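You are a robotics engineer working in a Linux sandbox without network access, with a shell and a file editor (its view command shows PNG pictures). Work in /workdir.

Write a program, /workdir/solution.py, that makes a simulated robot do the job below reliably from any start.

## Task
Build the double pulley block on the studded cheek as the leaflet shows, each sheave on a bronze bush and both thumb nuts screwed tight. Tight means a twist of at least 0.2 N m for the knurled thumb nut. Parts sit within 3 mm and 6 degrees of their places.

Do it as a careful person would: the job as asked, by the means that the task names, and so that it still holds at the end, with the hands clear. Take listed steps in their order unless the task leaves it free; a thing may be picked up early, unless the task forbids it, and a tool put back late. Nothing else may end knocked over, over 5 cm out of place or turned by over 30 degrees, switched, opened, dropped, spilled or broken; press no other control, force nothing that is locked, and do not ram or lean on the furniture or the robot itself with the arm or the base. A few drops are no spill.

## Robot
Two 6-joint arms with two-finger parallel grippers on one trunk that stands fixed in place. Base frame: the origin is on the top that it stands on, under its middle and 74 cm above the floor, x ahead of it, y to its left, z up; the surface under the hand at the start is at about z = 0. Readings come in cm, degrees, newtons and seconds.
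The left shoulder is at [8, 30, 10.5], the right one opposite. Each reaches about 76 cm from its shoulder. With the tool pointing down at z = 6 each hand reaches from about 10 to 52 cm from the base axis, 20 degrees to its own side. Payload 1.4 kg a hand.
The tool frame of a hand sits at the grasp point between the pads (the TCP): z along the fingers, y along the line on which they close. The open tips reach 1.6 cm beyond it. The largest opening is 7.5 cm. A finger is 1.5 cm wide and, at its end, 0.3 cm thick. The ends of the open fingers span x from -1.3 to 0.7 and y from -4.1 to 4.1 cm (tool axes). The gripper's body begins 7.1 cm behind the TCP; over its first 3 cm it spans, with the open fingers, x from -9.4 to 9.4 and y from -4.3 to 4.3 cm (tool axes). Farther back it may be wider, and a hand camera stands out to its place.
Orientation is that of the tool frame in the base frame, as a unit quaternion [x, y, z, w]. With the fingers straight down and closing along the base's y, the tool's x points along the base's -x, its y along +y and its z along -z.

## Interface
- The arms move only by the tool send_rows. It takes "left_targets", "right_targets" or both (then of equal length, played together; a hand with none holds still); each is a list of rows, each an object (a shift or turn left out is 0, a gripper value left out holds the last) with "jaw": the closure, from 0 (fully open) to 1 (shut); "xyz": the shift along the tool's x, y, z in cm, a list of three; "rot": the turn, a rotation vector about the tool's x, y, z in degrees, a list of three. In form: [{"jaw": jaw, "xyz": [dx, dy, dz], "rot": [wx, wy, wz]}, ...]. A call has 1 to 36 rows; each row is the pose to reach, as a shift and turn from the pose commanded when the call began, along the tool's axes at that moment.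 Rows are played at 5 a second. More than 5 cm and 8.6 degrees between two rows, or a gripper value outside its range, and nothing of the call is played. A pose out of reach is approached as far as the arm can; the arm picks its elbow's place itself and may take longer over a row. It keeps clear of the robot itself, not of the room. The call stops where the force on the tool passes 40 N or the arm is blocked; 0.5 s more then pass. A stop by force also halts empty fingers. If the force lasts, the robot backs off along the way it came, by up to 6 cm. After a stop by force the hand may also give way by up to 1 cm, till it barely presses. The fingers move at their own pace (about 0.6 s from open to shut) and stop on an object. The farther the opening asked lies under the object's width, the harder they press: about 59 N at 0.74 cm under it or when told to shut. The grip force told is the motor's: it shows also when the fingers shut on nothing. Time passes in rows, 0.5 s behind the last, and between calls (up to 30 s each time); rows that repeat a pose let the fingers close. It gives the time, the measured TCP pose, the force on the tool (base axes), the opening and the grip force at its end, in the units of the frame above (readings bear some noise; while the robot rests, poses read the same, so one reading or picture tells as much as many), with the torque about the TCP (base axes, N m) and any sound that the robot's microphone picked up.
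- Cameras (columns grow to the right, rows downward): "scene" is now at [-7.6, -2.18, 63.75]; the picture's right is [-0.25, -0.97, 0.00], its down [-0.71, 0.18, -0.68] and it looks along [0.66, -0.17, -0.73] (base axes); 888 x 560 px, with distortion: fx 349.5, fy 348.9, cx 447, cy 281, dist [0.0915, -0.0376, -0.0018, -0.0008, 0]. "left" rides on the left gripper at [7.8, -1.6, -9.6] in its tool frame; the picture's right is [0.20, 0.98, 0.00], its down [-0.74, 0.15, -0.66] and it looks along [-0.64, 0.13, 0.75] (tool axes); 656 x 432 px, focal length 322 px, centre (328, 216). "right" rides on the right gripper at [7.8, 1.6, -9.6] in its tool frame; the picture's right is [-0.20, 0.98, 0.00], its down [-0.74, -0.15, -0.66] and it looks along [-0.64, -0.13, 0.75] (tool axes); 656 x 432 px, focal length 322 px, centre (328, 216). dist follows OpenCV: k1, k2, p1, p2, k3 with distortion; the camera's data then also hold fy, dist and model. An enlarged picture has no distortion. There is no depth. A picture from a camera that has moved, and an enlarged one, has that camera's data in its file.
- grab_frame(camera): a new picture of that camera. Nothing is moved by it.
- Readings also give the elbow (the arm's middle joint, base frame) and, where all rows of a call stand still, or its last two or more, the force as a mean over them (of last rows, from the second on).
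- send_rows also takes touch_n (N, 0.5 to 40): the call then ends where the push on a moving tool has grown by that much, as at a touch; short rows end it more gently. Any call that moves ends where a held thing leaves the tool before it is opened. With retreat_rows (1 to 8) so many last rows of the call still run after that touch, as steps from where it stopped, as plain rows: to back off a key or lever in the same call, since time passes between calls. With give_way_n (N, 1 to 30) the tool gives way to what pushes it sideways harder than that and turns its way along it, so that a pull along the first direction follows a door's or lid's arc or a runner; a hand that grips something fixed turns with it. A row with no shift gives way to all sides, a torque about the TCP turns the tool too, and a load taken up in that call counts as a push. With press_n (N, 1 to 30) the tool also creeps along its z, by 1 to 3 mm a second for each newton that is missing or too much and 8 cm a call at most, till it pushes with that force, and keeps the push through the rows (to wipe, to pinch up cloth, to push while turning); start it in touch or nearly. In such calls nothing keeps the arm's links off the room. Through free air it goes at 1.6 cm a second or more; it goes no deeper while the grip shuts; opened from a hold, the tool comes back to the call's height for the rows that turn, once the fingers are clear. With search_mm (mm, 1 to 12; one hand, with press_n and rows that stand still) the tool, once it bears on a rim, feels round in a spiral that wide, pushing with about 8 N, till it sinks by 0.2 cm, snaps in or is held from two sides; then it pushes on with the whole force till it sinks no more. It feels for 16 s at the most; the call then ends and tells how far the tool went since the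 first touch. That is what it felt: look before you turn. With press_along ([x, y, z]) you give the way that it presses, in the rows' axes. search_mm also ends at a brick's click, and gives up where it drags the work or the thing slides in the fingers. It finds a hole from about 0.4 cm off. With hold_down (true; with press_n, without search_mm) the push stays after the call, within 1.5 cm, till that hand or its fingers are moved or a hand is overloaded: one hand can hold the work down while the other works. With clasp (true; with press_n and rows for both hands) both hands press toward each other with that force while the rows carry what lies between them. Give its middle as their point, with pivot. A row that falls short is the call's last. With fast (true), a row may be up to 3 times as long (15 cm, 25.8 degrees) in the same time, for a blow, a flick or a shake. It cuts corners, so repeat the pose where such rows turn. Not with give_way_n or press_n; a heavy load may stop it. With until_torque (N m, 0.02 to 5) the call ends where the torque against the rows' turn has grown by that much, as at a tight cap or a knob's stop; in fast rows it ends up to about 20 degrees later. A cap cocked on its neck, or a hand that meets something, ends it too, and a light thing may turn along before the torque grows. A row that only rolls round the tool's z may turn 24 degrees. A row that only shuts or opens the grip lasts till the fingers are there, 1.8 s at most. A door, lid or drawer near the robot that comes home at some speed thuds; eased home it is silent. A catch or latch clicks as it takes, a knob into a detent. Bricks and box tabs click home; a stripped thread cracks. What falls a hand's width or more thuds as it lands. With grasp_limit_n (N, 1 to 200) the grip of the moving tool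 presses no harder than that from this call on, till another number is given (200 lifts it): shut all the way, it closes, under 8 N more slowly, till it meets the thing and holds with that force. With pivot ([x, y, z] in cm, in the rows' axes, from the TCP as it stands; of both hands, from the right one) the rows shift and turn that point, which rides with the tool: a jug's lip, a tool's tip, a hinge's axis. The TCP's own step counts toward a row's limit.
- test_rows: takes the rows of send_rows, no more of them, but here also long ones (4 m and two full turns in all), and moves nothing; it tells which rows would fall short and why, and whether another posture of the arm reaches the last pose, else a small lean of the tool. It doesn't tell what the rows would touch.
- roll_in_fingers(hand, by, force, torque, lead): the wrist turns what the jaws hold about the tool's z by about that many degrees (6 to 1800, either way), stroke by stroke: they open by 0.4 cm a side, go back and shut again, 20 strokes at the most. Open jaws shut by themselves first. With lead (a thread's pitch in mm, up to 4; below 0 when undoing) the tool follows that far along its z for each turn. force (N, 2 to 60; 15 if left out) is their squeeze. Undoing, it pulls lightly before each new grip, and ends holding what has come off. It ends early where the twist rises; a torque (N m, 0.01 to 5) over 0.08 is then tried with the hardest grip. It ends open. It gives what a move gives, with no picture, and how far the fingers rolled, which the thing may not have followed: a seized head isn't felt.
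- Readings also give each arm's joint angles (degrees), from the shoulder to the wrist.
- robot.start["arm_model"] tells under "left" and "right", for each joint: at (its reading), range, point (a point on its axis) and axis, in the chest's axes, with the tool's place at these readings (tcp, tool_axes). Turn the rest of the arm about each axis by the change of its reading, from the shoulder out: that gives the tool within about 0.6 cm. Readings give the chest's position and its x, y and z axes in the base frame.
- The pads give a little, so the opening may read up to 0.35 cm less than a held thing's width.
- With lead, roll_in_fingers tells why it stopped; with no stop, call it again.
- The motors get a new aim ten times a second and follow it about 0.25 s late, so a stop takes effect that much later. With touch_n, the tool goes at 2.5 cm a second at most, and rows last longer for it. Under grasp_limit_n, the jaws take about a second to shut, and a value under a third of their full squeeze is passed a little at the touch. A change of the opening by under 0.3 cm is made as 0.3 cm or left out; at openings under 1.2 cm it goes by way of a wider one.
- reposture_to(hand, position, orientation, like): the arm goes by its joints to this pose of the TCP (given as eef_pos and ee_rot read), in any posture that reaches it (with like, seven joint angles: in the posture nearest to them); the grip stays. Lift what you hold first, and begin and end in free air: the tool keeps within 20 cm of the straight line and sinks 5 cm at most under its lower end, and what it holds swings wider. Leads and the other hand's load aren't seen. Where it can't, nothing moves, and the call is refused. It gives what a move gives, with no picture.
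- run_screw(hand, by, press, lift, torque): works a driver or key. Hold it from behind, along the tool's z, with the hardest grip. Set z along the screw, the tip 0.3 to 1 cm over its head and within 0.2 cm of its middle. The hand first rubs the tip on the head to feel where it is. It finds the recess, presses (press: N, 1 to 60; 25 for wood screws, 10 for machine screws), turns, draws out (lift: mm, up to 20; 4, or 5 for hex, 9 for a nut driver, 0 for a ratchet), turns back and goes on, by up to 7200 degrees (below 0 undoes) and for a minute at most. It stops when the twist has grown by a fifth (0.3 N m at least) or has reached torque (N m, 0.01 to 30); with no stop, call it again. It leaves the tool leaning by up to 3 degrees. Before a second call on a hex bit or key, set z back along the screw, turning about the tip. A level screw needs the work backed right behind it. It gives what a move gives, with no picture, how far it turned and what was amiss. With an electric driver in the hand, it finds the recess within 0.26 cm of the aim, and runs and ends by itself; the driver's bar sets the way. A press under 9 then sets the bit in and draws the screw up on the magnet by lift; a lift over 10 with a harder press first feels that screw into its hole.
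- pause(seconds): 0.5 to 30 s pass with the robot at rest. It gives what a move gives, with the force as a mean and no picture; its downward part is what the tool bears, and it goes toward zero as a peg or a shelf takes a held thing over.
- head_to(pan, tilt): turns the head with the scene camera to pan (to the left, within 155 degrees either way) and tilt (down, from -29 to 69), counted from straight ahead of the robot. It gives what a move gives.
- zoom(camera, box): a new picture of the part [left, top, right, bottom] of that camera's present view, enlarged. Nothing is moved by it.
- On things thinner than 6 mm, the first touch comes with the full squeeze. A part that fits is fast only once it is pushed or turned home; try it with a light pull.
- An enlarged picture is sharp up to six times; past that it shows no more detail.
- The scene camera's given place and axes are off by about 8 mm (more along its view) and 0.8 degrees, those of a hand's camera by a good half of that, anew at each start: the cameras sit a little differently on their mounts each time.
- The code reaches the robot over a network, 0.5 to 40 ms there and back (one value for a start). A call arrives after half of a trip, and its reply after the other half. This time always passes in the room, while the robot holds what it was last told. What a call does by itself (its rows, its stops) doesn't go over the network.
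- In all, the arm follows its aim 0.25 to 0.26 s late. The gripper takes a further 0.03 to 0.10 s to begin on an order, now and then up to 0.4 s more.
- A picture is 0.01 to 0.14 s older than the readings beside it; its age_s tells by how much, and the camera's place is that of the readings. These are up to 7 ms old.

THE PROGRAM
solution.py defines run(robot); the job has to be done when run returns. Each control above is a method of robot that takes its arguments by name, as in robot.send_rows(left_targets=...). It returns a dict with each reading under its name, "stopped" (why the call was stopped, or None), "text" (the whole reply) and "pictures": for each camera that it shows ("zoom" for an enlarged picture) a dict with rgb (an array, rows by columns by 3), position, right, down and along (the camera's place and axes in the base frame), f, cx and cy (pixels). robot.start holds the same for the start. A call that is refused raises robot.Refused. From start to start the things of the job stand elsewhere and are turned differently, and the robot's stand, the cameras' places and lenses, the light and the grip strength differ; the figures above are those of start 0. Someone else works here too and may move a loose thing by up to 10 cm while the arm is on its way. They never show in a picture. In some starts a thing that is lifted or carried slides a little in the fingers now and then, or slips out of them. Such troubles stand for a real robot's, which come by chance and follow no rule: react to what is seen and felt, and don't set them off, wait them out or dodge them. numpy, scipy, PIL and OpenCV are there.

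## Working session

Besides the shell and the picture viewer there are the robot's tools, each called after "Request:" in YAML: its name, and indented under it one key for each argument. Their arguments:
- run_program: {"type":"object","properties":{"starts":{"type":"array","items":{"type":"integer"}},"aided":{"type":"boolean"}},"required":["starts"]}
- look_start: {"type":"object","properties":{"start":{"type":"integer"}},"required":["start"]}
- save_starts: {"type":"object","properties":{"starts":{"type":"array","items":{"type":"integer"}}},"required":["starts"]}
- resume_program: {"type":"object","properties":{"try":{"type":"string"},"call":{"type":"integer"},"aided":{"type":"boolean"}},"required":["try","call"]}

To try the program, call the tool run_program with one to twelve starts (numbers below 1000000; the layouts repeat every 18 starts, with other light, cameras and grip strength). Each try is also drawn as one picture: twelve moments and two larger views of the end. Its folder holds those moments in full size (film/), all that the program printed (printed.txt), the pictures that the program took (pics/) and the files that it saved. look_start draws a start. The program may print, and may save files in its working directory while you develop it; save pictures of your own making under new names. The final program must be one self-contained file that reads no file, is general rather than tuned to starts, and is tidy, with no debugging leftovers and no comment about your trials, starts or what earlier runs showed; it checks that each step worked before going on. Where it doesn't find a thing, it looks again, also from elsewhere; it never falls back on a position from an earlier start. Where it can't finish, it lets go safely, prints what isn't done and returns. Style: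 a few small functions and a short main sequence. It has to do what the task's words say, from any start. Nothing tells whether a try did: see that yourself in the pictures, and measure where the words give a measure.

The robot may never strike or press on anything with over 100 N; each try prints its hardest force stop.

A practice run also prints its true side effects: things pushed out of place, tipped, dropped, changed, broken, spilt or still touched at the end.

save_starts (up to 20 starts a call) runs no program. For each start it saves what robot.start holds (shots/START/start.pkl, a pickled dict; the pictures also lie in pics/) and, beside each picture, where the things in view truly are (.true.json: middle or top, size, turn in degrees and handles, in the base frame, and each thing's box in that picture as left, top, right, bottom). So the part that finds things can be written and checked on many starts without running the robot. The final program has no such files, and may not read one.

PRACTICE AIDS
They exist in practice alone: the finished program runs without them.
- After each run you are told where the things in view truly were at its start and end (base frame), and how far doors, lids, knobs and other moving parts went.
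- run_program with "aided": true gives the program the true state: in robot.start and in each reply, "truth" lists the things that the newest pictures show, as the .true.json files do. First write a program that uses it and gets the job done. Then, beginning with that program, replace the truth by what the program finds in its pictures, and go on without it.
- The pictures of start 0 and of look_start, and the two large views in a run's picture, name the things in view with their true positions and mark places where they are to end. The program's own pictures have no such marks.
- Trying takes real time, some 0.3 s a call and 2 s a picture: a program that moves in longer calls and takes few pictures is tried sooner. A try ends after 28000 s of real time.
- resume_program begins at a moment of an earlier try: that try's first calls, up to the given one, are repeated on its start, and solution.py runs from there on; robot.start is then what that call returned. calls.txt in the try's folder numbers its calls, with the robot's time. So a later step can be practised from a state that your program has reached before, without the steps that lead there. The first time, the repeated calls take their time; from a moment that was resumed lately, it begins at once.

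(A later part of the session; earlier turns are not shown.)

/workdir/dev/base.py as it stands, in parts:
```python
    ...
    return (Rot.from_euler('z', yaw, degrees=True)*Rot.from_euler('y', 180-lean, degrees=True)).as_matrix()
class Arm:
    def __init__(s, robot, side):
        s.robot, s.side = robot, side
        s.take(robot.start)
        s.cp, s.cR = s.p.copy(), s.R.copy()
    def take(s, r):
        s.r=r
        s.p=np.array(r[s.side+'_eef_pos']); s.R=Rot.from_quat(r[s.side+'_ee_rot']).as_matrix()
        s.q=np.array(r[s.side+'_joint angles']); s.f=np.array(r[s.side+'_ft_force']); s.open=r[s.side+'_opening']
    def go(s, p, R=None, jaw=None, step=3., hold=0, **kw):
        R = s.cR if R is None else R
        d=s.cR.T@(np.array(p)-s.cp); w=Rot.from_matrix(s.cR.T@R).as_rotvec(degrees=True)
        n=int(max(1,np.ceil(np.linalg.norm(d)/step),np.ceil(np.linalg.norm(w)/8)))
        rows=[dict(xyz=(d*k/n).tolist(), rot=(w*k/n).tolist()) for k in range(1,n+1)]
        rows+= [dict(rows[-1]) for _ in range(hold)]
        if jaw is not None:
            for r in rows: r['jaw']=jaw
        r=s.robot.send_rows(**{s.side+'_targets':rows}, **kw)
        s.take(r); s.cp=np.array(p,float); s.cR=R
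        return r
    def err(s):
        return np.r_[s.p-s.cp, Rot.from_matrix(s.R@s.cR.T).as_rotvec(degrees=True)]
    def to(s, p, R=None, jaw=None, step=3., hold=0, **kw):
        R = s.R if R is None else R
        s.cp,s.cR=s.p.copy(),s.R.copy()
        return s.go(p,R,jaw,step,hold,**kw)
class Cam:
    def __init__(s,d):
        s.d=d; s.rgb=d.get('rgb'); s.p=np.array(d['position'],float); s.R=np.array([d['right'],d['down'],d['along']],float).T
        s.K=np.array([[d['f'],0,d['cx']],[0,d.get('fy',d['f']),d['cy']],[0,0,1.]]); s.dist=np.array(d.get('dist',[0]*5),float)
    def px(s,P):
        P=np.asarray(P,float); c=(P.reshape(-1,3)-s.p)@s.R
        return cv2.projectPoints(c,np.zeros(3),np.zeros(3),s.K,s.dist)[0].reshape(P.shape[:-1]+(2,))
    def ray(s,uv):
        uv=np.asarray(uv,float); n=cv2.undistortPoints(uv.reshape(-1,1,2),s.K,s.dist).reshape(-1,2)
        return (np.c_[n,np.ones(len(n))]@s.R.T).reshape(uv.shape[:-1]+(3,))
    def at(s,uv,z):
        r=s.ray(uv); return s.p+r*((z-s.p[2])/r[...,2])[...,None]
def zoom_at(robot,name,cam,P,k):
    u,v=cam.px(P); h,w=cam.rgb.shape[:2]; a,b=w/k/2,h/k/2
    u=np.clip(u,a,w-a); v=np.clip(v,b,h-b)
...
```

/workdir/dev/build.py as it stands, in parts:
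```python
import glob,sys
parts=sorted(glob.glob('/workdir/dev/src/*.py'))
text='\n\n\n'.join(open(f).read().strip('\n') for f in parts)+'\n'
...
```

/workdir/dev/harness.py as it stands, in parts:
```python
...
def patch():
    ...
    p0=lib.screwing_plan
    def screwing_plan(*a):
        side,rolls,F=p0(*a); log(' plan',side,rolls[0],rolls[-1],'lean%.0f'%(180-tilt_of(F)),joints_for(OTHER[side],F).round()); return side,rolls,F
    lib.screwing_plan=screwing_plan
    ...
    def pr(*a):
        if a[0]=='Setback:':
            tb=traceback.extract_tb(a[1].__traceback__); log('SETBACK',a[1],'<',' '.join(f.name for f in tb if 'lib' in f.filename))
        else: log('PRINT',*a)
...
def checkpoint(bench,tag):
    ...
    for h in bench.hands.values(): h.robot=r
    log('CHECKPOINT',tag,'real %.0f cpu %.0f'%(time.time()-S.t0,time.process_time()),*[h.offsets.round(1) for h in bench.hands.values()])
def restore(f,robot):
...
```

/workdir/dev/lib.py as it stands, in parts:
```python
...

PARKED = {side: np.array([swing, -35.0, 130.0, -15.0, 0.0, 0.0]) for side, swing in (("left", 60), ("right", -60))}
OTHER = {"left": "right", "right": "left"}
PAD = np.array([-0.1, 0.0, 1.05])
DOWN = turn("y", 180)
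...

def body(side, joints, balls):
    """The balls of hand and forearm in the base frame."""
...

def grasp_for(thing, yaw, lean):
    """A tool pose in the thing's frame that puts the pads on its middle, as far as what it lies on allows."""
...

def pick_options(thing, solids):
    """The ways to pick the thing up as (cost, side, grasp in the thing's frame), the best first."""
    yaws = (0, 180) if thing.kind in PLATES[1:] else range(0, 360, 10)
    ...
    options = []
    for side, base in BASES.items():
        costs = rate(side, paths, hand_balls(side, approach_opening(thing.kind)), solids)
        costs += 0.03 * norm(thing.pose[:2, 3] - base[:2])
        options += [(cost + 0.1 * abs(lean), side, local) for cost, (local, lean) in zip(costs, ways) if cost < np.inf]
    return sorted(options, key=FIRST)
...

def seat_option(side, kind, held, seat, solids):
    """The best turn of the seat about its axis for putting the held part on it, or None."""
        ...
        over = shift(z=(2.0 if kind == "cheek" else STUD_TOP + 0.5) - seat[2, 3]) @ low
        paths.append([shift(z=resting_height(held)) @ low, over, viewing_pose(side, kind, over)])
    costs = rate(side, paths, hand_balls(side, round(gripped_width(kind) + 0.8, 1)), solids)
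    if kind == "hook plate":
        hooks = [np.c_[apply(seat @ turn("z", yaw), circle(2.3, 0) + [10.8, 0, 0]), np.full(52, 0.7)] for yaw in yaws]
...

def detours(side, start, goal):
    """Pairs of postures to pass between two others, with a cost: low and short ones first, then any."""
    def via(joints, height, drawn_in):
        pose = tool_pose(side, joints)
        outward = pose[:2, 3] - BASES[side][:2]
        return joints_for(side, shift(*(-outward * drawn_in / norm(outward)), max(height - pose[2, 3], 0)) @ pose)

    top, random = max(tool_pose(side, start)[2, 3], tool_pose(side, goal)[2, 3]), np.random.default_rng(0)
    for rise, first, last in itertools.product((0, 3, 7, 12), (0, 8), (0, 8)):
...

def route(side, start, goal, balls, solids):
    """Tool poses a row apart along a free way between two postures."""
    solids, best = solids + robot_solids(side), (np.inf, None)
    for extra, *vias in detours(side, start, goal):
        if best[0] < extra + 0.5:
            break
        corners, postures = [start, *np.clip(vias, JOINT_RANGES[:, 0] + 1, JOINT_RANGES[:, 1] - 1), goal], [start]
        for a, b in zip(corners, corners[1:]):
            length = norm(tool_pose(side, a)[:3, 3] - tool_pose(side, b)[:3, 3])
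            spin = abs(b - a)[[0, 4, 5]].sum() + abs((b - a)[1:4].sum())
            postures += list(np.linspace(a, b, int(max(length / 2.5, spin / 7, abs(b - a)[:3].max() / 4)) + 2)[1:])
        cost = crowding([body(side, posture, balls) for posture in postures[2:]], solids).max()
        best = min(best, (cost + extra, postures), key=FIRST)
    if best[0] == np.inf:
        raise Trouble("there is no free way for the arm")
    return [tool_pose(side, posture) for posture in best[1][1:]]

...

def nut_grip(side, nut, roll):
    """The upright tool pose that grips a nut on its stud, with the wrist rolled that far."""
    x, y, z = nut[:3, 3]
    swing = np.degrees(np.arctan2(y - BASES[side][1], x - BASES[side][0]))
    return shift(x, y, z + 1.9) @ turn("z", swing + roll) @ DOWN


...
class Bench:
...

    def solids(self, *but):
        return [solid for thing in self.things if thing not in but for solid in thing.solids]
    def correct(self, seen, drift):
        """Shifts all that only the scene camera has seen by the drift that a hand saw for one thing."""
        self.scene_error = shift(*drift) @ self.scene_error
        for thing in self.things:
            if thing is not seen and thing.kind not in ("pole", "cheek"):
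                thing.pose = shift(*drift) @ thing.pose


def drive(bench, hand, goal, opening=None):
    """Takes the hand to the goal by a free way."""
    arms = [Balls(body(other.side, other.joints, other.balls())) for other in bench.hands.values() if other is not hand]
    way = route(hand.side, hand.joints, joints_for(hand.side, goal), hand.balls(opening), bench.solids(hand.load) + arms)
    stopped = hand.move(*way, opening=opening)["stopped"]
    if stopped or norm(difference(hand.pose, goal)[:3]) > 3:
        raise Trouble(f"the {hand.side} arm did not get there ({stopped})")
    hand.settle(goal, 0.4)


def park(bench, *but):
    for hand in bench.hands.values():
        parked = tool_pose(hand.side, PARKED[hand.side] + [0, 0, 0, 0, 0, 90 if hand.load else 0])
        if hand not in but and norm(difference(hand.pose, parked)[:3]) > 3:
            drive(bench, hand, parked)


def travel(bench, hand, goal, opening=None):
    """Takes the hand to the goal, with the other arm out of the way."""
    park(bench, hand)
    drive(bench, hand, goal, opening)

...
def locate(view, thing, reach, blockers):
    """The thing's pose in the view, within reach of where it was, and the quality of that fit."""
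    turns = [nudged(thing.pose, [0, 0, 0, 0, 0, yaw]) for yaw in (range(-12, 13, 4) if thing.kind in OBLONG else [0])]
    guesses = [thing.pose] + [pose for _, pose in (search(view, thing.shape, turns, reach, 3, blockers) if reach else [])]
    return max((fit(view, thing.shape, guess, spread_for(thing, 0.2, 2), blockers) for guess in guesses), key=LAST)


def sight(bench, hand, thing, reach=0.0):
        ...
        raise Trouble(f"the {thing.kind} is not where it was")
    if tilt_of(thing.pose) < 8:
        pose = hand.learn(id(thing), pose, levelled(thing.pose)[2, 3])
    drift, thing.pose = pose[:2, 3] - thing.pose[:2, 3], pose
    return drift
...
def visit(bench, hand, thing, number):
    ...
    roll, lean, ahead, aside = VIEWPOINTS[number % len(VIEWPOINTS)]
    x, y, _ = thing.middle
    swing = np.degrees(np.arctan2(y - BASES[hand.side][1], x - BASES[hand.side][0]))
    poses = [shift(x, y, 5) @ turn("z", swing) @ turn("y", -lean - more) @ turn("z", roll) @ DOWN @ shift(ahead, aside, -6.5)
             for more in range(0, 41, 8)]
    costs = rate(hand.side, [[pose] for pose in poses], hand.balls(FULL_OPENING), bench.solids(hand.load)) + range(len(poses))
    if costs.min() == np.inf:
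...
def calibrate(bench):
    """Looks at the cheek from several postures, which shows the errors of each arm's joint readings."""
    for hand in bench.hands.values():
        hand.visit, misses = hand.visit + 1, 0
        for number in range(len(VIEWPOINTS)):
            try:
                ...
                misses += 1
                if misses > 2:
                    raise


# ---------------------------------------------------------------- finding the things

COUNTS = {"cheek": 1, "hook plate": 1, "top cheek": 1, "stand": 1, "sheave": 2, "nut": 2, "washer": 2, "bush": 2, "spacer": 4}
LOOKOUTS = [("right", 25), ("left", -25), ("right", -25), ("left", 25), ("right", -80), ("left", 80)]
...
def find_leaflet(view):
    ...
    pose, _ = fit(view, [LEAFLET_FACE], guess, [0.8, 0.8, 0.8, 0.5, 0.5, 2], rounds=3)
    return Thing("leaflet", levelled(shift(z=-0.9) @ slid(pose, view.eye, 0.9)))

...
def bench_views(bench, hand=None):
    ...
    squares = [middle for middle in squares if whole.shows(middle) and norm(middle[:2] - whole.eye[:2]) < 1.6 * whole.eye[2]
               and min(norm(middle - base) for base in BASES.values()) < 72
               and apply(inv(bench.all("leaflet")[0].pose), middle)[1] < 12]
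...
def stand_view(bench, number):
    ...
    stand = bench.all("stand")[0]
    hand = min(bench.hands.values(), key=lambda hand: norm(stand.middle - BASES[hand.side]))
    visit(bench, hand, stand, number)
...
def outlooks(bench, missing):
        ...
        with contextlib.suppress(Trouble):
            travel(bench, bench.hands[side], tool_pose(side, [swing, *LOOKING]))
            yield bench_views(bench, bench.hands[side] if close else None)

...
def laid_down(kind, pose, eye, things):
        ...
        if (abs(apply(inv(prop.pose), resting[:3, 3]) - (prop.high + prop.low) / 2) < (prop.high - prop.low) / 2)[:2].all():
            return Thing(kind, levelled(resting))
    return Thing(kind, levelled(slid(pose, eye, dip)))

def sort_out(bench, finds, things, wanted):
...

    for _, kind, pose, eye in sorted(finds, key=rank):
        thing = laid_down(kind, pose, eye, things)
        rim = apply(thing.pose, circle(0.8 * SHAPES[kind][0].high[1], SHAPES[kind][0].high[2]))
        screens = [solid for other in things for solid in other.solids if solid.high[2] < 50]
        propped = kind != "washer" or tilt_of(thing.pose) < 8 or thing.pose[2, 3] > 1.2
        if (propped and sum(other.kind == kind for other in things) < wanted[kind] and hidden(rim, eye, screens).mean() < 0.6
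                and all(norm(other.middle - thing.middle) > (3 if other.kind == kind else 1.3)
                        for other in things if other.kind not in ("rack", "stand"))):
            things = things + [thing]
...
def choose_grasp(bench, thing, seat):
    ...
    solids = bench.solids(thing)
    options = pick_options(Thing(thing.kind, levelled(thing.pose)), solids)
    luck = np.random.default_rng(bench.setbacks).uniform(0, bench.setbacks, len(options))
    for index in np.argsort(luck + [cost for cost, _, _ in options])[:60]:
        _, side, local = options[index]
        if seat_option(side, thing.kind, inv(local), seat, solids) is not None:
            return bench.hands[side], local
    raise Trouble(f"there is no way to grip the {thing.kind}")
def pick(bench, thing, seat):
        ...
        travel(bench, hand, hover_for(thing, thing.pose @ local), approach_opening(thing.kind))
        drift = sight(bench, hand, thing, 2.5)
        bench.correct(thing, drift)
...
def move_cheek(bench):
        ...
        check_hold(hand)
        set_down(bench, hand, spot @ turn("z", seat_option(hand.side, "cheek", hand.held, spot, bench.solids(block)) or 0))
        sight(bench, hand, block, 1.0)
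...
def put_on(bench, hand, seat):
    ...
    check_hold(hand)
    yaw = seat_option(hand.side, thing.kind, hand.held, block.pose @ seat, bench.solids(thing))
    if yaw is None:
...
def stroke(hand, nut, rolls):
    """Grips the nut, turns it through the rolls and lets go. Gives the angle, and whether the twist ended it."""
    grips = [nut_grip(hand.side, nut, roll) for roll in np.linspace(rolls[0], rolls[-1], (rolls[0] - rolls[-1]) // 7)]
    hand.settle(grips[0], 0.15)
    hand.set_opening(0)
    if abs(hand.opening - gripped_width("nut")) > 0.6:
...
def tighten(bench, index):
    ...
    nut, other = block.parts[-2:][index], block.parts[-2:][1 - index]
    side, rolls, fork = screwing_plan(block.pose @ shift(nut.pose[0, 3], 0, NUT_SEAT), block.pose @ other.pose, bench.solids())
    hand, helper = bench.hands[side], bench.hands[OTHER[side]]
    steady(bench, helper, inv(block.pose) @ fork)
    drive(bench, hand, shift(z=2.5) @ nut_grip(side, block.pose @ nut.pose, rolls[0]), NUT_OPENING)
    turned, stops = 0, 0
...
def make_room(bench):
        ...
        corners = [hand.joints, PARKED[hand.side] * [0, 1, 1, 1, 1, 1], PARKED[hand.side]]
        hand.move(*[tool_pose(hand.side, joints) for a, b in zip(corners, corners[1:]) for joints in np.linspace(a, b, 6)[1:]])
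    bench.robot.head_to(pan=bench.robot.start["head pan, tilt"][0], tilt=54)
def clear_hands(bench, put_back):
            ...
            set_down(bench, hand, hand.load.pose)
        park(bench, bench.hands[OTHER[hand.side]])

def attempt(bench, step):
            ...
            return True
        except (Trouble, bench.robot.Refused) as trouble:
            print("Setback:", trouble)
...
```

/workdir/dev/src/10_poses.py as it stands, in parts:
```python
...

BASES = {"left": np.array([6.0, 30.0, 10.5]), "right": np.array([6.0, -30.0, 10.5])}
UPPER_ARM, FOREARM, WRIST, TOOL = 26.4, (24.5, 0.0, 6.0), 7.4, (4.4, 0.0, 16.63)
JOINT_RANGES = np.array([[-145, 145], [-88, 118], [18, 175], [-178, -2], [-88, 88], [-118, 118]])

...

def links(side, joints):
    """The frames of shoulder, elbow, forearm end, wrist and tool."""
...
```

```bash
cd /workdir; cp -r dev/src dev/src_ctx3; python3 - <<'E'
import re
p='/workdir/dev/src/10_poses.py'; s=open(p).read()
s=s[:s.index('def links(')]
s=s.replace('''BASES = {"left": np.array([6.0, 30.0, 10.5]), "right": np.array([6.0, -30.0, 10.5])}''','''BASES = {"left": (6.0, 30.0, 10.5), "right": (6.0, -30.0, 10.5)}''')
s=s.replace('''[[-145, 145], [-88, 118], [18, 175], [-178, -2], [-88, 88], [-118, 118]])''','''[[-145, 145], [-88, 118], [22, 175], [-178, -2], [-88, 88], [-118, 118]])
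LONGEST_SPAN = 51.5''')
s+='''class Arm:
    """The kinematics of an arm whose joints stand beyond their readings by the offsets."""

    def __init__(self, side):
        self.side, self.base, self.offsets = side, np.array(BASES[side]), np.zeros(6)

    def links(self, joints):
        """The frames of shoulder, elbow, forearm end and tool."""
        shoulder = shift(*self.base) @ turn("z", joints[0]) @ shift(2.0) @ turn("y", joints[1])
        elbow = shoulder @ shift(z=UPPER_ARM) @ turn("y", joints[2] - 90)
        forearm = elbow @ shift(*FOREARM) @ turn("y", joints[3])
        wrist = forearm @ shift(z=-WRIST) @ turn("x", joints[4]) @ turn("z", joints[5]) @ turn("y", 180)
        return shoulder, elbow, forearm, wrist @ shift(*TOOL)

    def tool_pose(self, joints):
        return self.links(joints)[-1]

    def swing_to(self, point):
        return np.degrees(np.arctan2(point[1] - self.base[1], point[0] - self.base[0]))

    def joints_for(self, tool):
        """The joint angles for a tool pose; the elbow comes out just past its range where the arm is too short."""
        wrist = apply(tool, np.negative(TOOL))
        swing = self.swing_to(wrist)
        rest = turn("z", -swing) @ tool @ turn("y", 180)
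        pitch = np.arctan2(rest[0, 2], rest[2, 2])
        out = norm((wrist - self.base)[:2]) - 2.0 + WRIST * np.sin(pitch)
        up = wrist[2] - self.base[2] + WRIST * np.cos(pitch)
        span, lower = min(np.hypot(out, up), LONGEST_SPAN), norm(FOREARM)
        cosines = [(span**2 + UPPER_ARM**2 - lower**2) / (2 * span * UPPER_ARM),
                   (span**2 - UPPER_ARM**2 - lower**2) / (2 * lower * UPPER_ARM)]
        lift, bend = np.arccos(np.clip(cosines, -1, 1))
        shoulder, elbow = np.arctan2(out, up) - lift, bend + np.arctan2(FOREARM[2], FOREARM[0])
        rest_angles = [shoulder, elbow, pitch + np.pi / 2 - shoulder - elbow,
                       -np.arcsin(np.clip(rest[1, 2], -1, 1)), np.arctan2(rest[1, 0], rest[1, 1])]
        return np.r_[swing, np.degrees(rest_angles)]

    def stops(self, margin=0.0):
        """The lowest and the highest joint angles, with a margin."""
        offsets = self.offsets * [1, 1, 0, 1, 1, 1]
        return JOINT_RANGES[:, 0] + offsets + margin, JOINT_RANGES[:, 1] + offsets - margin
'''
open(p,'w').write(s)
E
export PYTHONPATH=dev:$PYTHONPATH; python3 - <<'E'
from ed import sub
# shapes
sub(2,'''        self.kind, self.pose, self.parts, self.lost = kind, pose, [], False
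''','''        self.kind, self.pose, self.level, self.parts, self.lost = kind, pose, pose[2, 3], [], False
''')
sub(2,'''def levelled(pose):
    """The pose stood exactly upright on the nearest level, unless it clearly leans."""
    level = min(LEVELS, key=lambda height: abs(height - pose[2, 3]))
    return pose if tilt_of(pose) > 8 else shift(*pose[:2, 3], level) @ turn("z", yaw_of(pose))
''','''def levelled(pose, level):
    """The pose stood exactly upright on the level, unless it clearly leans."""
    return pose if tilt_of(pose) > 8 else shift(*pose[:2, 3], level) @ turn("z", yaw_of(pose))
''')
sub(2,'''LEVELS = (0.0, 0.8, 1.8, 2.2)
''','')
# vision
sub(3,'''    span, templates = int(reach / cell), []
''','''    if view.eye[2] - centre[2] < 0.25 * norm(view.eye - centre):
        return []
    span, templates = int(reach / cell), []
''')
# hand
sub(4,'''class Hand:
''','''class Hand(Arm):
''')
sub(4,'''        self.robot, self.side, self.lens = robot, side, robot.start["pictures"][side]
        self.offsets, self.sightings, self.visit = np.zeros(6), [], 0
        self.load = self.held = None
''','''        super().__init__(side)
        self.robot, self.told, self.lens = robot, Arm(side), robot.start["pictures"][side]
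        self.sightings, self.visit, self.load, self.held = [], 0, None, None
''')
sub(4,'''return joints_for(self.side, self.reading) + self.offsets''','''return self.told.joints_for(self.reading) + self.offsets''')
sub(4,'''return tool_pose(self.side, self.joints)''','''return self.tool_pose(self.joints)''')
sub(4,'''            start = poses[-1]
            step = difference(start, tool_pose(self.side, joints_for(self.side, target) - self.offsets))
''','''            start, joints = poses[-1], np.clip(self.joints_for(target), *self.stops())
            step = difference(start, self.told.tool_pose(joints - self.offsets))
''')
sub(4,'''tool_pose(self.side, joints + offsets) @ local''','''self.tool_pose(joints + offsets) @ local''')
E
grep -n "joints_for\|tool_pose\|BASES\|levelled\|slack\|links(" dev/src/[567]*.py | wc -l; python3 -c "
import numpy as np
for s in (51.5,51.45): print(np.degrees(np.arccos((s*s-26.4**2-24.5**2-36)/(2*26.4*np.hypot(24.5,6)))+np.arctan2(6,24.5)))"; cat > /tmp/a.py <<'E'
from dbg import *
import itertools
for s in range(18):
    T=true_things(s); print(s,min((round(apart(a[1],b[1]),1),a[0]) for a,b in itertools.combinations(T,2) if a[0]==b[0]!='washer'),end=' ')
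E
python3 /tmp/a.py
```

```text
29
21.706745759836895
23.174198046389986
0 (np.float64(11.6), 'spacer') 1 (np.float64(8.1), 'spacer') 2 (np.float64(6.3), 'spacer') 3 (np.float64(11.6), 'nut') 4 (np.float64(7.4), 'nut') 5 (np.float64(5.1), 'bush') 6 (np.float64(7.4), 'spacer') 7 (np.float64(4.6), 'spacer') 8 (np.float64(4.4), 'spacer') 9 (np.float64(10.6), 'spacer') 10 (np.float64(6.4), 'spacer') 11 (np.float64(16.7), 'bush') 12 (np.float64(4.9), 'nut') 13 (np.float64(15.6), 'nut') 14 (np.float64(5.5), 'spacer') 15 (np.float64(5.5), 'spacer') 16 (np.float64(9.0), 'sheave') 17 (np.float64(8.8), 'spacer') 
```

```bash
cd /workdir; export PYTHONPATH=dev:$PYTHONPATH; python3 - <<'E'
from ed import sub
p='/workdir/dev/src/50_plan.py'; s=open(p).read()
a=s.index('def body('); b=s.index('def grasp_for(')
s=s[:a]+'''def body(arm, joints, balls):
    """The balls of hand and forearm in the base frame."""
    _, elbow, forearm, tool = arm.links(joints)
    line = np.vstack([np.linspace(elbow[:3, 3], forearm[:3, 3], 5), apply(forearm, [[0, 0, -WRIST], [4, 0, -WRIST]])])
    return np.vstack([np.c_[apply(tool, balls[:, :3]), balls[:, 3]], np.c_[line, np.full(len(line), 4.6)]])


def nearness(gaps):
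    """A cost that grows as a gap closes, and is endless where it has."""
    return np.where(gaps > 0, np.maximum(1.5 - gaps, 0) ** 2, np.inf)


def crowding(bodies, solids):
    """For each body the cost of its nearness to the bench and to the solids."""
    bodies = np.asarray(bodies)
    cost = np.where((bodies[..., 2] > bodies[..., 3]).all(1), 0.0, np.inf)
    for solid in solids:
        points, reach = apply(inv(solid.pose), bodies[..., :3]), bodies[..., 3:] + 1.5
        near = ((points > solid.low - reach) & (points < solid.high + reach)).all(-1)
        gaps = np.full(near.shape, 1.5)
        gaps[near] = solid.gap(points[near]) - bodies[near, 3]
        cost += nearness(gaps.min(1))
    return cost


def hindrance(arm, postures, balls, solids):
    """For each posture the cost of coming near the solids, the arm itself or the other arm's parking place."""
    x, y, _ = arm.base
    robot = [Round([(5.5, 0), (5.5, 14)]).moved(shift(x, y)), Box([-17, -17, 0], [7, 17, 50]).moved(shift(x, -y))]
    bodies = np.array([body(arm, posture, balls) for posture in postures])
    hands = np.array([apply(inv(arm.links(posture)[0]), points[:len(balls), :3]) for posture, points in zip(postures, bodies)])
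    from_upper_arm = (norm(np.minimum(hands, [np.inf, np.inf, 0]), axis=2) - balls[:, 3]).min(1)
    stretch = 0.005 * np.maximum(40 - np.asarray(postures)[:, 2], 0) ** 2
    return crowding(bodies, solids + robot) + nearness(from_upper_arm - 5.2) + stretch


def rate(arm, options, balls, solids):
    """The cost of each option, a list of tool poses that the arm has to take."""
    joints, (low, high) = np.array([[arm.joints_for(pose) for pose in poses] for poses in options]), arm.stops(0.5)
    slacks = np.minimum(joints - low, high - joints).min((1, 2))
    costs = np.where(slacks > 0, 0.03 * np.maximum(10 - slacks, 0) ** 2 + 0.002 * abs(joints[:, 0, 5]), np.inf)
    usable = np.isfinite(costs)
    for postures in np.swapaxes(joints[usable], 0, 1) if usable.any() else ():
        costs[usable] += hindrance(arm, postures, balls, solids)
    return costs


'''+s[b:]
open(p,'w').write(s)
sub(5,'[swing, -35.0, 130.0, -15.0, 0.0, 0.0]','[swing, -30.0, 122.0, -15.0, 0.0, 0.0]')
sub(5,'''def pick_options(thing, solids):
    """The ways to pick the thing up as (cost, side, grasp in the thing's frame), the best first."""''','''def pick_options(arms, thing, solids):
    """The ways to pick the thing up as (cost, arm, grasp in the thing's frame), the best first."""''')
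sub(5,'''    for side, base in BASES.items():
        costs = rate(side, paths, hand_balls(side, approach_opening(thing.kind)), solids)
        costs += 0.03 * norm(thing.pose[:2, 3] - base[:2])
        options += [(cost + 0.1 * abs(lean), side, local)''','''    for arm in arms:
        costs = rate(arm, paths, hand_balls(arm.side, approach_opening(thing.kind)), solids)
        costs += 0.03 * norm(thing.middle - arm.base)
        options += [(cost + 0.1 * abs(lean), arm, local)''')
sub(5,'''def seat_option(side, kind, held, seat, solids):''','''def seat_option(arm, kind, held, seat, solids):''')
sub(5,'''viewing_pose(side, kind, over)])
    costs = rate(side, paths, hand_balls(side, round(gripped_width(kind) + 0.8, 1)), solids)
''','''viewing_pose(arm.side, kind, over)])
    costs = rate(arm, paths, hand_balls(arm.side, round(gripped_width(kind) + 0.8, 1)), solids)
    costs += rate(arm, [[shift(z=1) @ path[2]] for path in paths], load_balls(kind, held), solids)
''')
sub(5,'''def detours(side, start, goal):''','''def detours(arm, start, goal):''')
sub(5,'''        pose = tool_pose(side, joints)
        outward = pose[:2, 3] - BASES[side][:2]
        return joints_for(side, shift(''','''        pose = arm.tool_pose(joints)
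        outward = pose[:2, 3] - arm.base[:2]
        return arm.joints_for(shift(''')
sub(5,'''max(tool_pose(side, start)[2, 3], tool_pose(side, goal)[2, 3]), np.random.default_rng(0)''','''max(arm.tool_pose(start)[2, 3], arm.tool_pose(goal)[2, 3]), np.random.default_rng()''')
sub(5,'''def route(side, start, goal, balls, solids):
    """Tool poses a row apart along a free way between two postures."""
    solids, best = solids + robot_solids(side), (np.inf, None)
    for extra, *vias in detours(side, start, goal):
        if best[0] < extra + 0.5:
            break
        corners, postures = [start, *np.clip(vias, JOINT_RANGES[:, 0] + 1, JOINT_RANGES[:, 1] - 1), goal], [start]
        for a, b in zip(corners, corners[1:]):
            length = norm(tool_pose(side, a)[:3, 3] - tool_pose(side, b)[:3, 3])
''','''def route(arm, start, goal, balls, solids):
    """Tool poses a row apart along a free way between two postures."""
    best, least = (np.inf, None), hindrance(arm, [goal], balls, solids)[0]
    for extra, *vias in detours(arm, start, goal) if least < np.inf else ():
        if best[0] < least + extra + 0.5:
            break
        corners, postures = [start, *np.clip(vias, *arm.stops(3)), goal], [start]
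        for a, b in zip(corners, corners[1:]):
            length = norm(arm.tool_pose(a)[:3, 3] - arm.tool_pose(b)[:3, 3])
''')
sub(5,'''        cost = crowding([body(side, posture, balls) for posture in postures[2:]], solids).max()
        best = min(best, (cost + extra, postures), key=FIRST)
''','''        on_the_way = [posture for posture in postures[1:-1] if abs(posture - start).max() > 3] + [goal]
        best = min(best, (hindrance(arm, on_the_way, balls, solids).max() + extra, postures), key=FIRST)
''')
sub(5,'return [tool_pose(side, posture) for','return [arm.tool_pose(posture) for')
sub(5,'''def nut_grip(side, nut, roll):''','''def nut_grip(arm, nut, roll):''')
sub(5,'''    x, y, z = nut[:3, 3]
    swing = np.degrees(np.arctan2(y - BASES[side][1], x - BASES[side][0]))
    return shift(x, y, z + 1.9) @ turn("z", swing + roll) @ DOWN
''','''    return shift(*nut[:2, 3], nut[2, 3] + 1.9) @ turn("z", arm.swing_to(nut[:2, 3]) + roll) @ DOWN
''')
p='/workdir/dev/src/50_plan.py'; s=open(p).read()
s=s[:s.index('def screwing_plan(')]+'''def screwing_plan(arms, nut, other, solids):
    """The arm that turns the nut and the rolls of its stroke; the other arm and its pose astride the other nut."""
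    away = np.degrees(np.arctan2(*(other - nut)[1::-1, 3]))
    forks = [shift(*other[:2, 3], other[2, 3] + 0.7) @ turn("z", away + yaw) @ turn("y", lean) @ turn("z", roll)
             @ DOWN @ shift(z=-0.9) for yaw in range(-45, 46, 15) for lean in range(15, 76, 10) for roll in (0, 180)]
    rolls, plans = np.arange(100, -101, -10), []
    for arm, helper in itertools.permutations(arms):
        grips, balls = [nut_grip(arm, nut, roll) for roll in rolls], hand_balls(arm.side, NUT_OPENING)
        usable = rate(arm, [[shift(z=z) @ grip for z in (0.5, 3)] for grip in grips], balls, solids) < np.inf
        worker = [Balls(np.vstack([body(arm, arm.joints_for(shift(z=z) @ grip), balls) for z in (0, 3)])) for grip in grips]
        costs = rate(helper, [[fork, shift(z=3) @ fork] for fork in forks], hand_balls(helper.side, NUT_OPENING), solids)
        for cost, fork in zip(costs, forks):
            if cost < np.inf:
                held = body(helper, helper.joints_for(fork), hand_balls(helper.side, FORK_OPENING))
                free = usable & [(solid.gap(held[:, :3]) - held[:, 3]).min() > 0.8 for solid in worker]
                stroke = max((rolls[free & (np.cumsum(~free) == run)] for run in range(len(rolls))), key=len)
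                if len(stroke) > 4:
                    askew = abs(fork[:2, 1] @ turn("z", away)[:2, 0])
                    plans.append((cost + 60 / len(stroke) + 2 * askew**2 + 2 * fork[2, 2], arm, stroke, helper, fork))
    if not plans:
        raise Trouble("there is no room to turn the nut")
    return min(plans, key=FIRST)[1:]
'''
open(p,'w').write(s)
sub(5,'''OTHER = {"left": "right", "right": "left"}
''','')
# survey
sub(6,'''        """Shifts all that only the scene camera has seen by the drift that a hand saw for one thing."""
        self.scene_error = shift(*drift) @ self.scene_error
        for thing in self.things:
            if thing is not seen and thing.kind not in ("pole", "cheek"):
                thing.pose = shift(*drift) @ thing.pose
''','''        """Shifts all that only the scene camera has seen toward the drift of one thing, unless that was moved."""
        step = shift(*0.6 * drift * (norm(drift) < 2.5))
        self.scene_error = step @ self.scene_error
        for thing in self.things:
            if thing is not seen and thing.kind not in ("pole", "cheek"):
                thing.pose = step @ thing.pose
''')
sub(6,'''    arms = [Balls(body(other.side, other.joints, other.balls())) for other in bench.hands.values() if other is not hand]
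    way = route(hand.side, hand.joints, joints_for(hand.side, goal), hand.balls(opening), bench.solids(hand.load) + arms)
    stopped = hand.move(*way, opening=opening)["stopped"]
    if stopped or norm(difference(hand.pose, goal)[:3]) > 3:
        raise Trouble(f"the {hand.side} arm did not get there ({stopped})")
    hand.settle(goal, 0.4)
''','''    other = bench.other(hand)
    solids = bench.solids(hand.load) + [Balls(body(other, other.joints, other.balls()))]
    for _ in range(2):
        way = route(hand, hand.joints, hand.joints_for(goal), hand.balls(opening), solids)
        if hand.move(*way, opening=opening)["stopped"]:
            break
        if norm(difference(hand.pose, goal) * [1, 1, 1, 0.1, 0.1, 0.1]) < 3:
            return hand.settle(goal, 0.4)
    raise Trouble(f"the {hand.side} arm did not get there")
''')
sub(6,'''def park(bench, *but):
    for hand in bench.hands.values():
        parked = tool_pose(hand.side, PARKED[hand.side] + [0, 0, 0, 0, 0, 90 if hand.load else 0])
        if hand not in but and norm(difference(hand.pose, parked)[:3]) > 3:
            drive(bench, hand, parked)
''','''def park(bench, hand):
    parked = hand.tool_pose(PARKED[hand.side] + [0, 0, 0, 0, 0, 90 if hand.load else 0])
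    if norm(difference(hand.pose, parked)[:3]) > 3:
        drive(bench, hand, parked)
''')
sub(6,'''    park(bench, hand)
    drive(''','''    park(bench, bench.other(hand))
    drive(''')
sub(6,'''    def solids(self, *but):''','''    def other(self, hand):
        return next(other for other in self.hands.values() if other is not hand)

    def solids(self, *but):''')
sub(6,'''    turns = [nudged(thing.pose, [0, 0, 0, 0, 0, yaw]) for yaw in (range(-12, 13, 4) if thing.kind in OBLONG else [0])]
    guesses = [thing.pose] + [pose for _, pose in (search(view, thing.shape, turns, reach, 3, blockers) if reach else [])]
    return max((fit(view, thing.shape, guess, spread_for(thing, 0.2, 2), blockers) for guess in guesses), key=LAST)
''','''    start = levelled(thing.pose, thing.pose[2, 3]) if thing.parts else thing.pose
    turns = [nudged(start, [0, 0, 0, 0, 0, yaw]) for yaw in (range(-12, 13, 4) if thing.kind in OBLONG else [0])]
    guesses = [start] + [pose for _, pose in (search(view, thing.shape, turns, reach, 3, blockers) if reach else [])]
    spread = [0.2, 0.2, 0.2, 0.15, 0.15, 2] if thing.parts else spread_for(thing, 0.2, 2)
    return max((fit(view, thing.shape, guess, spread, blockers) for guess in guesses), key=LAST)
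''')
sub(6,'''    if tilt_of(thing.pose) < 8:
        pose = hand.learn(id(thing), pose, levelled(thing.pose)[2, 3])
''','''    if tilt_of(thing.pose) < 8 and not thing.parts:
        pose = hand.learn(id(thing), pose, thing.level)
''')
sub(6,'''    x, y, _ = thing.middle
    swing = np.degrees(np.arctan2(y - BASES[hand.side][1], x - BASES[hand.side][0]))
    poses = [shift(x, y, 5) @ turn("z", swing) @ turn("y", -lean - more) @ turn("z", roll) @ DOWN @ shift(ahead, aside, -6.5)
             for more in range(0, 41, 8)]
    costs = rate(hand.side,''','''    above = shift(*thing.middle[:2], 5) @ turn("z", hand.swing_to(thing.middle))
    poses = [above @ turn("y", -lean - more) @ turn("z", roll) @ DOWN @ shift(ahead, aside, -6.5) for more in range(0, 41, 8)]
    costs = rate(hand,''')
sub(6,'''    """Looks at the cheek from several postures, which shows the errors of each arm's joint readings."""
    for hand in bench.hands.values():
        hand.visit, misses = hand.visit + 1, 0
''','''    """Looks at the cheek from several postures, which shows the errors of each arm's readings and of its place."""
    places = []
    for hand in bench.hands.values():
        hand.visit, misses = hand.visit + 1, 0
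''')
sub(6,'''                if misses > 2:
                    raise
''','''                if misses > 2:
                    raise
        places.append(bench.block.pose[:2, 3].copy())
    bench.block.pose[:2, 3] = np.mean(places, axis=0)
    for hand, place in zip(bench.hands.values(), places):
        hand.base[:2] += np.clip(bench.block.pose[:2, 3] - place, -1.5, 1.5)
''')
sub(6,'''levelled(shift(z=-0.9) @ slid(pose, view.eye, 0.9))''','''levelled(slid(pose, view.eye, 0.9), 0)''')
sub(6,'''and min(norm(middle - base) for base in BASES.values()) < 72''','''and min(norm(middle - base) for base in BASES.values()) < 72''')
sub(6,'''norm(stand.middle - BASES[hand.side])''','''norm(stand.middle - hand.base)''')
sub(6,'''            travel(bench, bench.hands[side], tool_pose(side, [swing, *LOOKING]))
            yield bench_views(bench, bench.hands[side] if close else None)''','''            hand = bench.hands[side]
            travel(bench, hand, hand.tool_pose([swing, *LOOKING]))
            yield bench_views(bench, hand if close else None)''')
sub(6,'''            return Thing(kind, levelled(resting))
    return Thing(kind, levelled(slid(pose, eye, dip)))''','''            return Thing(kind, levelled(resting, level))
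    return Thing(kind, levelled(slid(pose, eye, dip), 0))''')
sub(6,'''    for _, kind, pose, eye in sorted(finds, key=rank):
''','''    def distinct(thing, other):
        one_view = thing.kind == "washer" or norm(eyes[thing] - eyes.get(other, 0)) < 1
        return norm(other.middle - thing.middle) > (1.3 if other.kind != thing.kind else 3 if one_view else 5.5)

    eyes = {}
    for _, kind, pose, eye in sorted(finds, key=rank):
''')
sub(6,'''        thing = laid_down(kind, pose, eye, things)
''','''        thing = laid_down(kind, pose, eye, things)
        eyes[thing] = eye
''')
sub(6,'''                and all(norm(other.middle - thing.middle) > (3 if other.kind == kind else 1.3)
                        for other in things if other.kind not in ("rack", "stand"))):''','''                and all(distinct(thing, other) for other in things if other.kind not in ("rack", "stand"))):''')
# job
sub(7,'''pick_options(Thing(thing.kind, levelled(thing.pose)), solids)''','''pick_options(bench.hands.values(), Thing(thing.kind, levelled(thing.pose, thing.level)), solids)''')
sub(7,'''        _, side, local = options[index]
        if seat_option(side, thing.kind, inv(local), seat, solids) is not None:
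            return bench.hands[side], local''','''        _, hand, local = options[index]
        if seat_option(hand, thing.kind, inv(local), seat, solids) is not None:
            return hand, local''')
sub(7,'sight(bench, hand, thing, 2.5)','sight(bench, hand, thing, 3 + 0.5 * bench.setbacks)')
sub(7,'seat_option(hand.side, "cheek"','seat_option(hand, "cheek"')
sub(7,'seat_option(hand.side, thing.kind','seat_option(hand, thing.kind')
sub(7,'nut_grip(hand.side, nut, roll)','nut_grip(hand, nut, roll)')
sub(7,'''    hand.settle(grips[0], 0.15)
''','''    hand.settle(shift(z=difference(grips[0], hand.pose)[2]) @ grips[0], 0.3)
    hand.settle(grips[0], 0.15)
''')
sub(7,'''    side, rolls, fork = screwing_plan(block.pose @ shift(nut.pose[0, 3], 0, NUT_SEAT), block.pose @ other.pose, bench.solids())
    hand, helper = bench.hands[side], bench.hands[OTHER[side]]
''','''    seat = block.pose @ shift(nut.pose[0, 3], 0, NUT_SEAT)
    hand, rolls, helper, fork = screwing_plan(bench.hands.values(), seat, block.pose @ other.pose, bench.solids())
''')
sub(7,'nut_grip(side, block.pose','nut_grip(hand, block.pose')
sub(7,'tool_pose(hand.side, joints) for','hand.tool_pose(joints) for')
sub(7,'park(bench, bench.hands[OTHER[hand.side]])','park(bench, hand)')
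sub(7,'except (Trouble, bench.robot.Refused) as trouble:','except Exception as trouble:')
E
python3 dev/build.py; python3 -m pyflakes dev/lib.py 2>/dev/null; grep -n "OTHER\|[^.]joints_for(\|[^.]tool_pose(" dev/lib.py
python3 - <<'E'
p='/workdir/dev/harness.py'; s=open(p).read()
s=s.replace("""side,rolls,F=p0(*a); log(' plan',side,rolls[0],rolls[-1],'lean%.0f'%(180-tilt_of(F)),joints_for(OTHER[side],F).round()); return side,rolls,F""","""h,rolls,hl,F=p0(*a); log(' plan',h.side,rolls[0],rolls[-1],'lean%.0f'%(180-tilt_of(F)),hl.joints_for(F).round()); return h,rolls,hl,F""")
s=s.replace("*[h.offsets.round(1) for h in bench.hands.values()])","*[h.offsets.round(1) for h in bench.hands.values()],(bench.hands['left'].base-BASES['left'])[:2].round(1))")
s=s.replace("log('SETBACK',a[1],","log('SETBACK',*([] if isinstance(a[1],Trouble) else ['Error',type(a[1]),tb[-1]]),a[1],")
open(p,'w').write(s)
E
grep -l "pick_options\|choose_grasp" dev/t*.py
```

```text
1426 lines
98:    def tool_pose(self, joints):
104:    def joints_for(self, tool):
dev/t23.py
dev/t24.py
dev/t4.py
dev/t8.py
```

```bash
cd /workdir; cat > dev/t25.py <<'E'
# offline planning over layouts
from dbg import *
import lib
class FH(Arm):
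    def __init__(s,side,off):
        super().__init__(side); s.offsets=np.array([0,0,0,off,0,0.]); s.load=None; s.opening=7.5; s.joints=PARKED[side].copy()
    pose=property(lambda s:s.tool_pose(s.joints))
    balls=Hand.balls
    def move(s,*t,opening=None,**k):
        s.joints=s.joints_for(t[-1]); s.opening=opening or s.opening; return {'stopped':None}
    def settle(s,t,*a): s.move(t)
off=float(sys.argv[1])
for s in map(int,sys.argv[2:] or range(18)):
    B=Bench.__new__(Bench); B.things=fake_things(s); B.hands={k:FH(k,off) for k in BASES}; B.setbacks=0; out=[]; t0=time.time()
    blk=B.block; spot=work_spot(blk,B.solids(blk))
    def carry(th,seat):
        h,local=choose_grasp(B,th,seat); travel(B,h,hover_for(th,th.pose@local),approach_opening(th.kind)); q=h.joints_for(th.pose@local)
        h.load,h.held,h.opening=th,inv(local),gripped_width(th.kind)
        yaw=seat_option(h,th.kind,h.held,seat,B.solids(th)); low=seat@turn('z',yaw)@inv(h.held)
        over=shift(z=3)@low if th.kind=='cheek' else viewing_pose(h.side,th.kind,shift(z=8.205-seat[2,3])@low)
        try: travel(B,h,over)
        finally: h.load=None
        h.move(shift(z=max(9.1-apply(low,[0,0,1.6])[2],0))@low); h.joints=np.clip(h.joints,*h.stops())
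        lean=180-tilt_of(local); out.append('%s%s'%(th.kind[:2],h.side[0].upper())+('/%.0f'%lean if lean>1 else '')+('(e%.0f)'%q[2] if q[2]<33 else '')); return yaw
    try:
        if spot is not blk.pose: carry(blk,spot); blk.pose=spot
        for h in B.hands.values():
            for n in range(5):
                try: visit(B,h,blk,n)
                except Trouble as e: out.append('V%s%d!'%(h.side[0],n))
    except Trouble as e: out.append('CHEEK! %s'%e)
    for k,x,z in STEPS:
        th=min(B.all(k),key=lambda t:apart(t.pose,blk.pose)); seat=shift(x*STUD_X,0,z); yaw=0
        try: yaw=carry(th,blk.pose@seat)
        except Trouble as e: out.append('%s! %s'%(k.upper(),e)); [setattr(h,'joints',PARKED[h.side].copy()) for h in B.hands.values()]
        B.things.remove(th); blk.parts.append(Thing(k,seat@turn('z',yaw)))
    for i in (0,1):
        nut,other=blk.parts[-2:][i],blk.parts[-2:][1-i]
        try:
            h,rolls,hl,F=screwing_plan(B.hands.values(),blk.pose@shift(nut.pose[0,3],0,NUT_SEAT),blk.pose@other.pose,B.solids())
            out.append('T%s%d/%.0f'%(h.side[0],rolls[0]-rolls[-1],180-tilt_of(F)))
            travel(B,hl,shift(z=3)@F,NUT_OPENING); hl.move(F,opening=FORK_OPENING); drive(B,h,shift(z=2.5)@nut_grip(h,blk.pose@nut.pose,rolls[0]),NUT_OPENING)
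            park(B,h); hl.move(shift(z=3)@F); park(B,hl)
        except Trouble as e: out.append('TIGHT! %s'%e)
        nut.pose[2,3]=NUT_SEAT
    print(s,*out,'%.0fs'%(time.time()-t0),flush=True)
E
export OMP_NUM_THREADS=1; (python3 dev/t25.py -2 0 1 2 3 4 5 6 7 8 > /tmp/o1 2>&1 & python3 dev/t25.py -2 9 10 11 12 13 14 15 16 17 > /tmp/o2 2>&1; wait); cat /tmp/o1 /tmp/o2
```

```text
0 chR buR shR spL spR hoR buL/18 shL spL spR toR waR waR/6 nuR nuR Tl200/65 Tr130/75 28s
1 buR shL spR spR hoR/12 buR shR spR spR toR/30 waR waR/6 nuR nuR/24 Tl200/55 Tr160/75 27s
2 chR buR shL spL spR hoR/18 buR shR spR/24 spR toR/40 waL/24 waR/18 nuR nuR Tl140/75 Tr200/75 26s
3 chR buL shL spR spL hoR buL/20 shL/10 spR spL toR waR waL/12 nuR nuR Tl200/65 Tr200/75 24s
4 chR buL shL spR spL hoR buL shL spL spR toR waL waR nuR nuR Tl200/65 Tr200/75 28s
5 chR buL shL spR spL hoR buL shL spL spL toR waR waR nuR nuR Tl200/65 Tr200/75 28s
6 chR/12 buL shL spL spL hoR/6 buR shR spL spL toR/6 waR/6 waR nuR nuR Tl200/65 Tr130/75 25s
7 chR buR shR spL spL hoR/12 buR/30 shR spR spL toR/30 waR waR/18 nuR nuR Tl200/65 Tr200/75 24s
8 chR buR shL spR spR hoR/18 buR shL/6 spR spL/10 toR/40 waR/18 waR/18 nuR nuR Tl200/65 Tr200/75 23s
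9 chR buR shL spR spR hoR/12 buR shR spR spR toR/24 waR waR nuR nuR/47 TIGHT! there is no room to turn the nut Tr90/75 31s
10 chR buR shL spR spL hoR/6 buL shL spL spR toR/24 waL waR nuR nuR Tl140/75 Tr200/75 28s
11 chR buR shL spR spR hoR buL shL spL spL toR waR waR nuR nuR Tl200/55 Tr140/75 25s
12 chL buL shL/30 spR spR hoR buL shL spL spR toR waR waR nuR nuR Tl200/55 Tr160/75 28s
13 chR buL shL spL spR hoR buR shL spR spL toR waR waR nuR nuR Tl200/65 Tr200/75 30s
14 chR buR shR/18 spR spR hoR buR shR spR spL toR waR/30 waR nuR nuR Tl200/65 Tr200/75 23s
15 chR buR shL spL spL hoR buR shL spL spR toR waR waR nuL nuR Tl200/65 Tr80/65 25s
16 chL buR shL spR spR hoR buL/35 shL spL spL toR waR waR nuR nuR/6 Tl200/65 Tr200/75 24s
17 chR buL shR spL spL HOOK PLATE! there is no way to grip the hook plate buR shR spL/20 spL/10 toR/24 waL waR/12 nuL nuR Tl200/55 Tr200/75 30s
```

```bash
cd /workdir; export PYTHONPATH=dev:$PYTHONPATH OMP_NUM_THREADS=1; python3 - <<'E'
from ed import sub
sub(5,'''    paths = []
    for yaw in yaws:
''','''    paths, viewing = [], []
    for yaw in yaws:
''')
sub(5,'''        paths.append([shift(z=resting_height(held)) @ low, over, viewing_pose(arm.side, kind, over)])
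    costs = rate(arm, paths, hand_balls(arm.side, round(gripped_width(kind) + 0.8, 1)), solids)
    costs += rate(arm, [[shift(z=1) @ path[2]] for path in paths], load_balls(kind, held), solids)
''','''        paths.append([shift(z=resting_height(held)) @ low, over])
        viewing.append(arm.joints_for(shift(z=0.3) @ viewing_pose(arm.side, kind, over)))
    balls = hand_balls(arm.side, round(gripped_width(kind) + 0.8, 1))
    costs = rate(arm, paths, balls, solids) + hindrance(arm, viewing, np.vstack([balls, load_balls(kind, held)]), solids)
''')
sub(5,'[[shift(z=z) @ grip for z in (0.5, 3)] for grip in grips]','[[shift(z=0.6) @ grip] for grip in grips]')
E
python3 dev/build.py; sed -i "s/    try:\n        if spot/XX/; s/^    blk=B.block; spot=\(.*\)$/    blk=B.block; spot=\1; out.append('(%.0f,%.0f,%.0f)'%(*spot[:2,3],yaw_of(spot)))/" dev/t25.py
(python3 dev/t25.py -2.5 0 1 2 3 4 5 6 7 8 > /tmp/o1 2>&1 & python3 dev/t25.py -2.5 9 10 11 12 13 14 15 16 17 > /tmp/o2 2>&1; wait); cat /tmp/o1 /tmp/o2
```

```text
1427 lines
0 (20,3,120) chR buR shR spL spR hoR buL/18 shL spL spR toR waR waR/6 nuR nuR Tl200/65 Tr130/75 25s
1 (22,2,141) buR shL spR spR hoR/12 buR shR spR spR toR/30 waR waR/6 nuR nuR/24 Tl200/55 Tr160/75 26s
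2 (24,-2,60) chR buR shL spL spR hoR/18 buR shR spR/24 spR toR/40 waL/24 waR/18 nuR nuR Tl140/75 Tr200/75 26s
3 (19,0,90) chR buL shL spR spL hoR buL/20 shL/10 spR spL toR waR waL/12 nuR nuR Tl200/65 Tr200/75 23s
4 (19,-2,90) chR buL shL spR spL hoR buL shL spL spR toR waL waR nuR nuR Tl200/65 Tr200/75 23s
5 (19,-2,90) chR buL shL spR spL hoR buL shL spL spL toR waR waR nuR nuR Tl200/65 Tr200/75 22s
6 (19,4,120) chR/12 buL shL spL spL hoR/6 buR shR spL spL toR/6 waR/6 waR nuR nuR Tl200/65 Tr130/75 22s
7 (18,3,90) chR buR shR spL spL hoR/12 buR/30 shR spR spL toR/30 waR waR/18 nuR nuR Tl200/65 Tr200/75 21s
8 (25,0,90) chR buR shL spR spR hoR/18 buR shL/6 spR spL/10 toR/40 waR/18 waR/18 nuR nuR Tl200/65 Tr200/75 22s
9 (18,-9,15) chR buR shL spR spR hoR/12 buR shR spR spR toR/24 waR waR nuR nuR/47 Tl140/55 Tr90/75 28s
10 (24,-2,60) chR buR shL spR spL hoR/6 buL shL spL spR toR/24 waL waL/12 nuR nuR Tl140/75 Tr200/75 25s
11 (25,2,120) chR buR shL spR spR hoR buL shL spL spL toR waR waR nuR nuR Tl200/55 Tr140/75 26s
12 (25,2,135) chL buL shL/30 spR spR hoR buL shL spL spR toR waR waR nuR nuR Tl200/55 Tr160/75 24s
13 (19,-2,90) chR buL shL spL spR hoR buR shL spR spL toR waR waR nuR nuR Tl200/65 Tr200/75 22s
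14 (19,-2,90) chR buR shR/18 spR spR hoR buR shR spR spL toR waR/30 waR nuR nuR Tl200/65 Tr200/75 20s
15 (18,3,105) chR buR shL spL spL hoR buR shL spL spR toR waR waR nuL nuR Tl200/65 Tr80/65 23s
16 (19,-2,90) chL buR shL spR spR hoR buL/35 shL spL spL toR waR waR nuR nuR/6 Tl200/65 Tr200/75 20s
17 (18,8,150) chR buL shR spL spL HOOK PLATE! there is no way to grip the hook plate buR shR spL/20 spL/10 toR/24 waL waR/12 nuL nuR Tl200/55 Tr200/75 28s
```

```bash
cd /workdir; export OMP_NUM_THREADS=1; cat > /tmp/a.py <<'E'
from dbg import *
T=fake_things(17); blk=[t for t in T if t.kind=='cheek'][0]; spot=work_spot(blk,[s for t in T if t is not blk for s in t.solids]); blk.pose=spot
for t in T: print(t.kind,t.pose[:3,3],round(yaw_of(t.pose)))
for k,x,z in STEPS[:4]:
    th=min([t for t in T if t.kind==k],key=lambda t:apart(t.pose,blk.pose)); T.remove(th); blk.parts.append(Thing(k,shift(x*STUD_X,0,z)))
th=[t for t in T if t.kind=='hook plate'][0]; arms=[Arm(s) for s in BASES]; solids=[s for t in T if t is not th for s in t.solids]
O=pick_options(arms,th,solids)
for c,arm,local in O[:4]:
    held=inv(local); seat=spot@shift(z=2.6); print(round(c,1),arm.side,round(180-tilt_of(local)))
    for yaw in (0,180):
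        low=seat@turn('z',yaw)@inv(held); over=shift(z=8.205-2.6)@low; V=shift(z=.3)@viewing_pose(arm.side,th.kind,over); balls=hand_balls(arm.side,6.7)
        hook=np.c_[apply(seat@turn('z',yaw),circle(2.3,0)+[10.8,0,0]),np.full(52,.7)]
        print('  ',yaw,arm.joints_for(over).round(),rate(arm,[[low,over]],balls,solids),hindrance(arm,[arm.joints_for(V)],balls,solids),hindrance(arm,[arm.joints_for(V)],load_balls(th.kind,held),solids),crowding([hook],solids),apply(V@held,[10.8,0,0]))
E
python3 /tmp/a.py
```

```text
Traceback (most recent call last):
  File "/tmp/a.py", line 1, in <module>
    from dbg import *
ModuleNotFoundError: No module named 'dbg'
```

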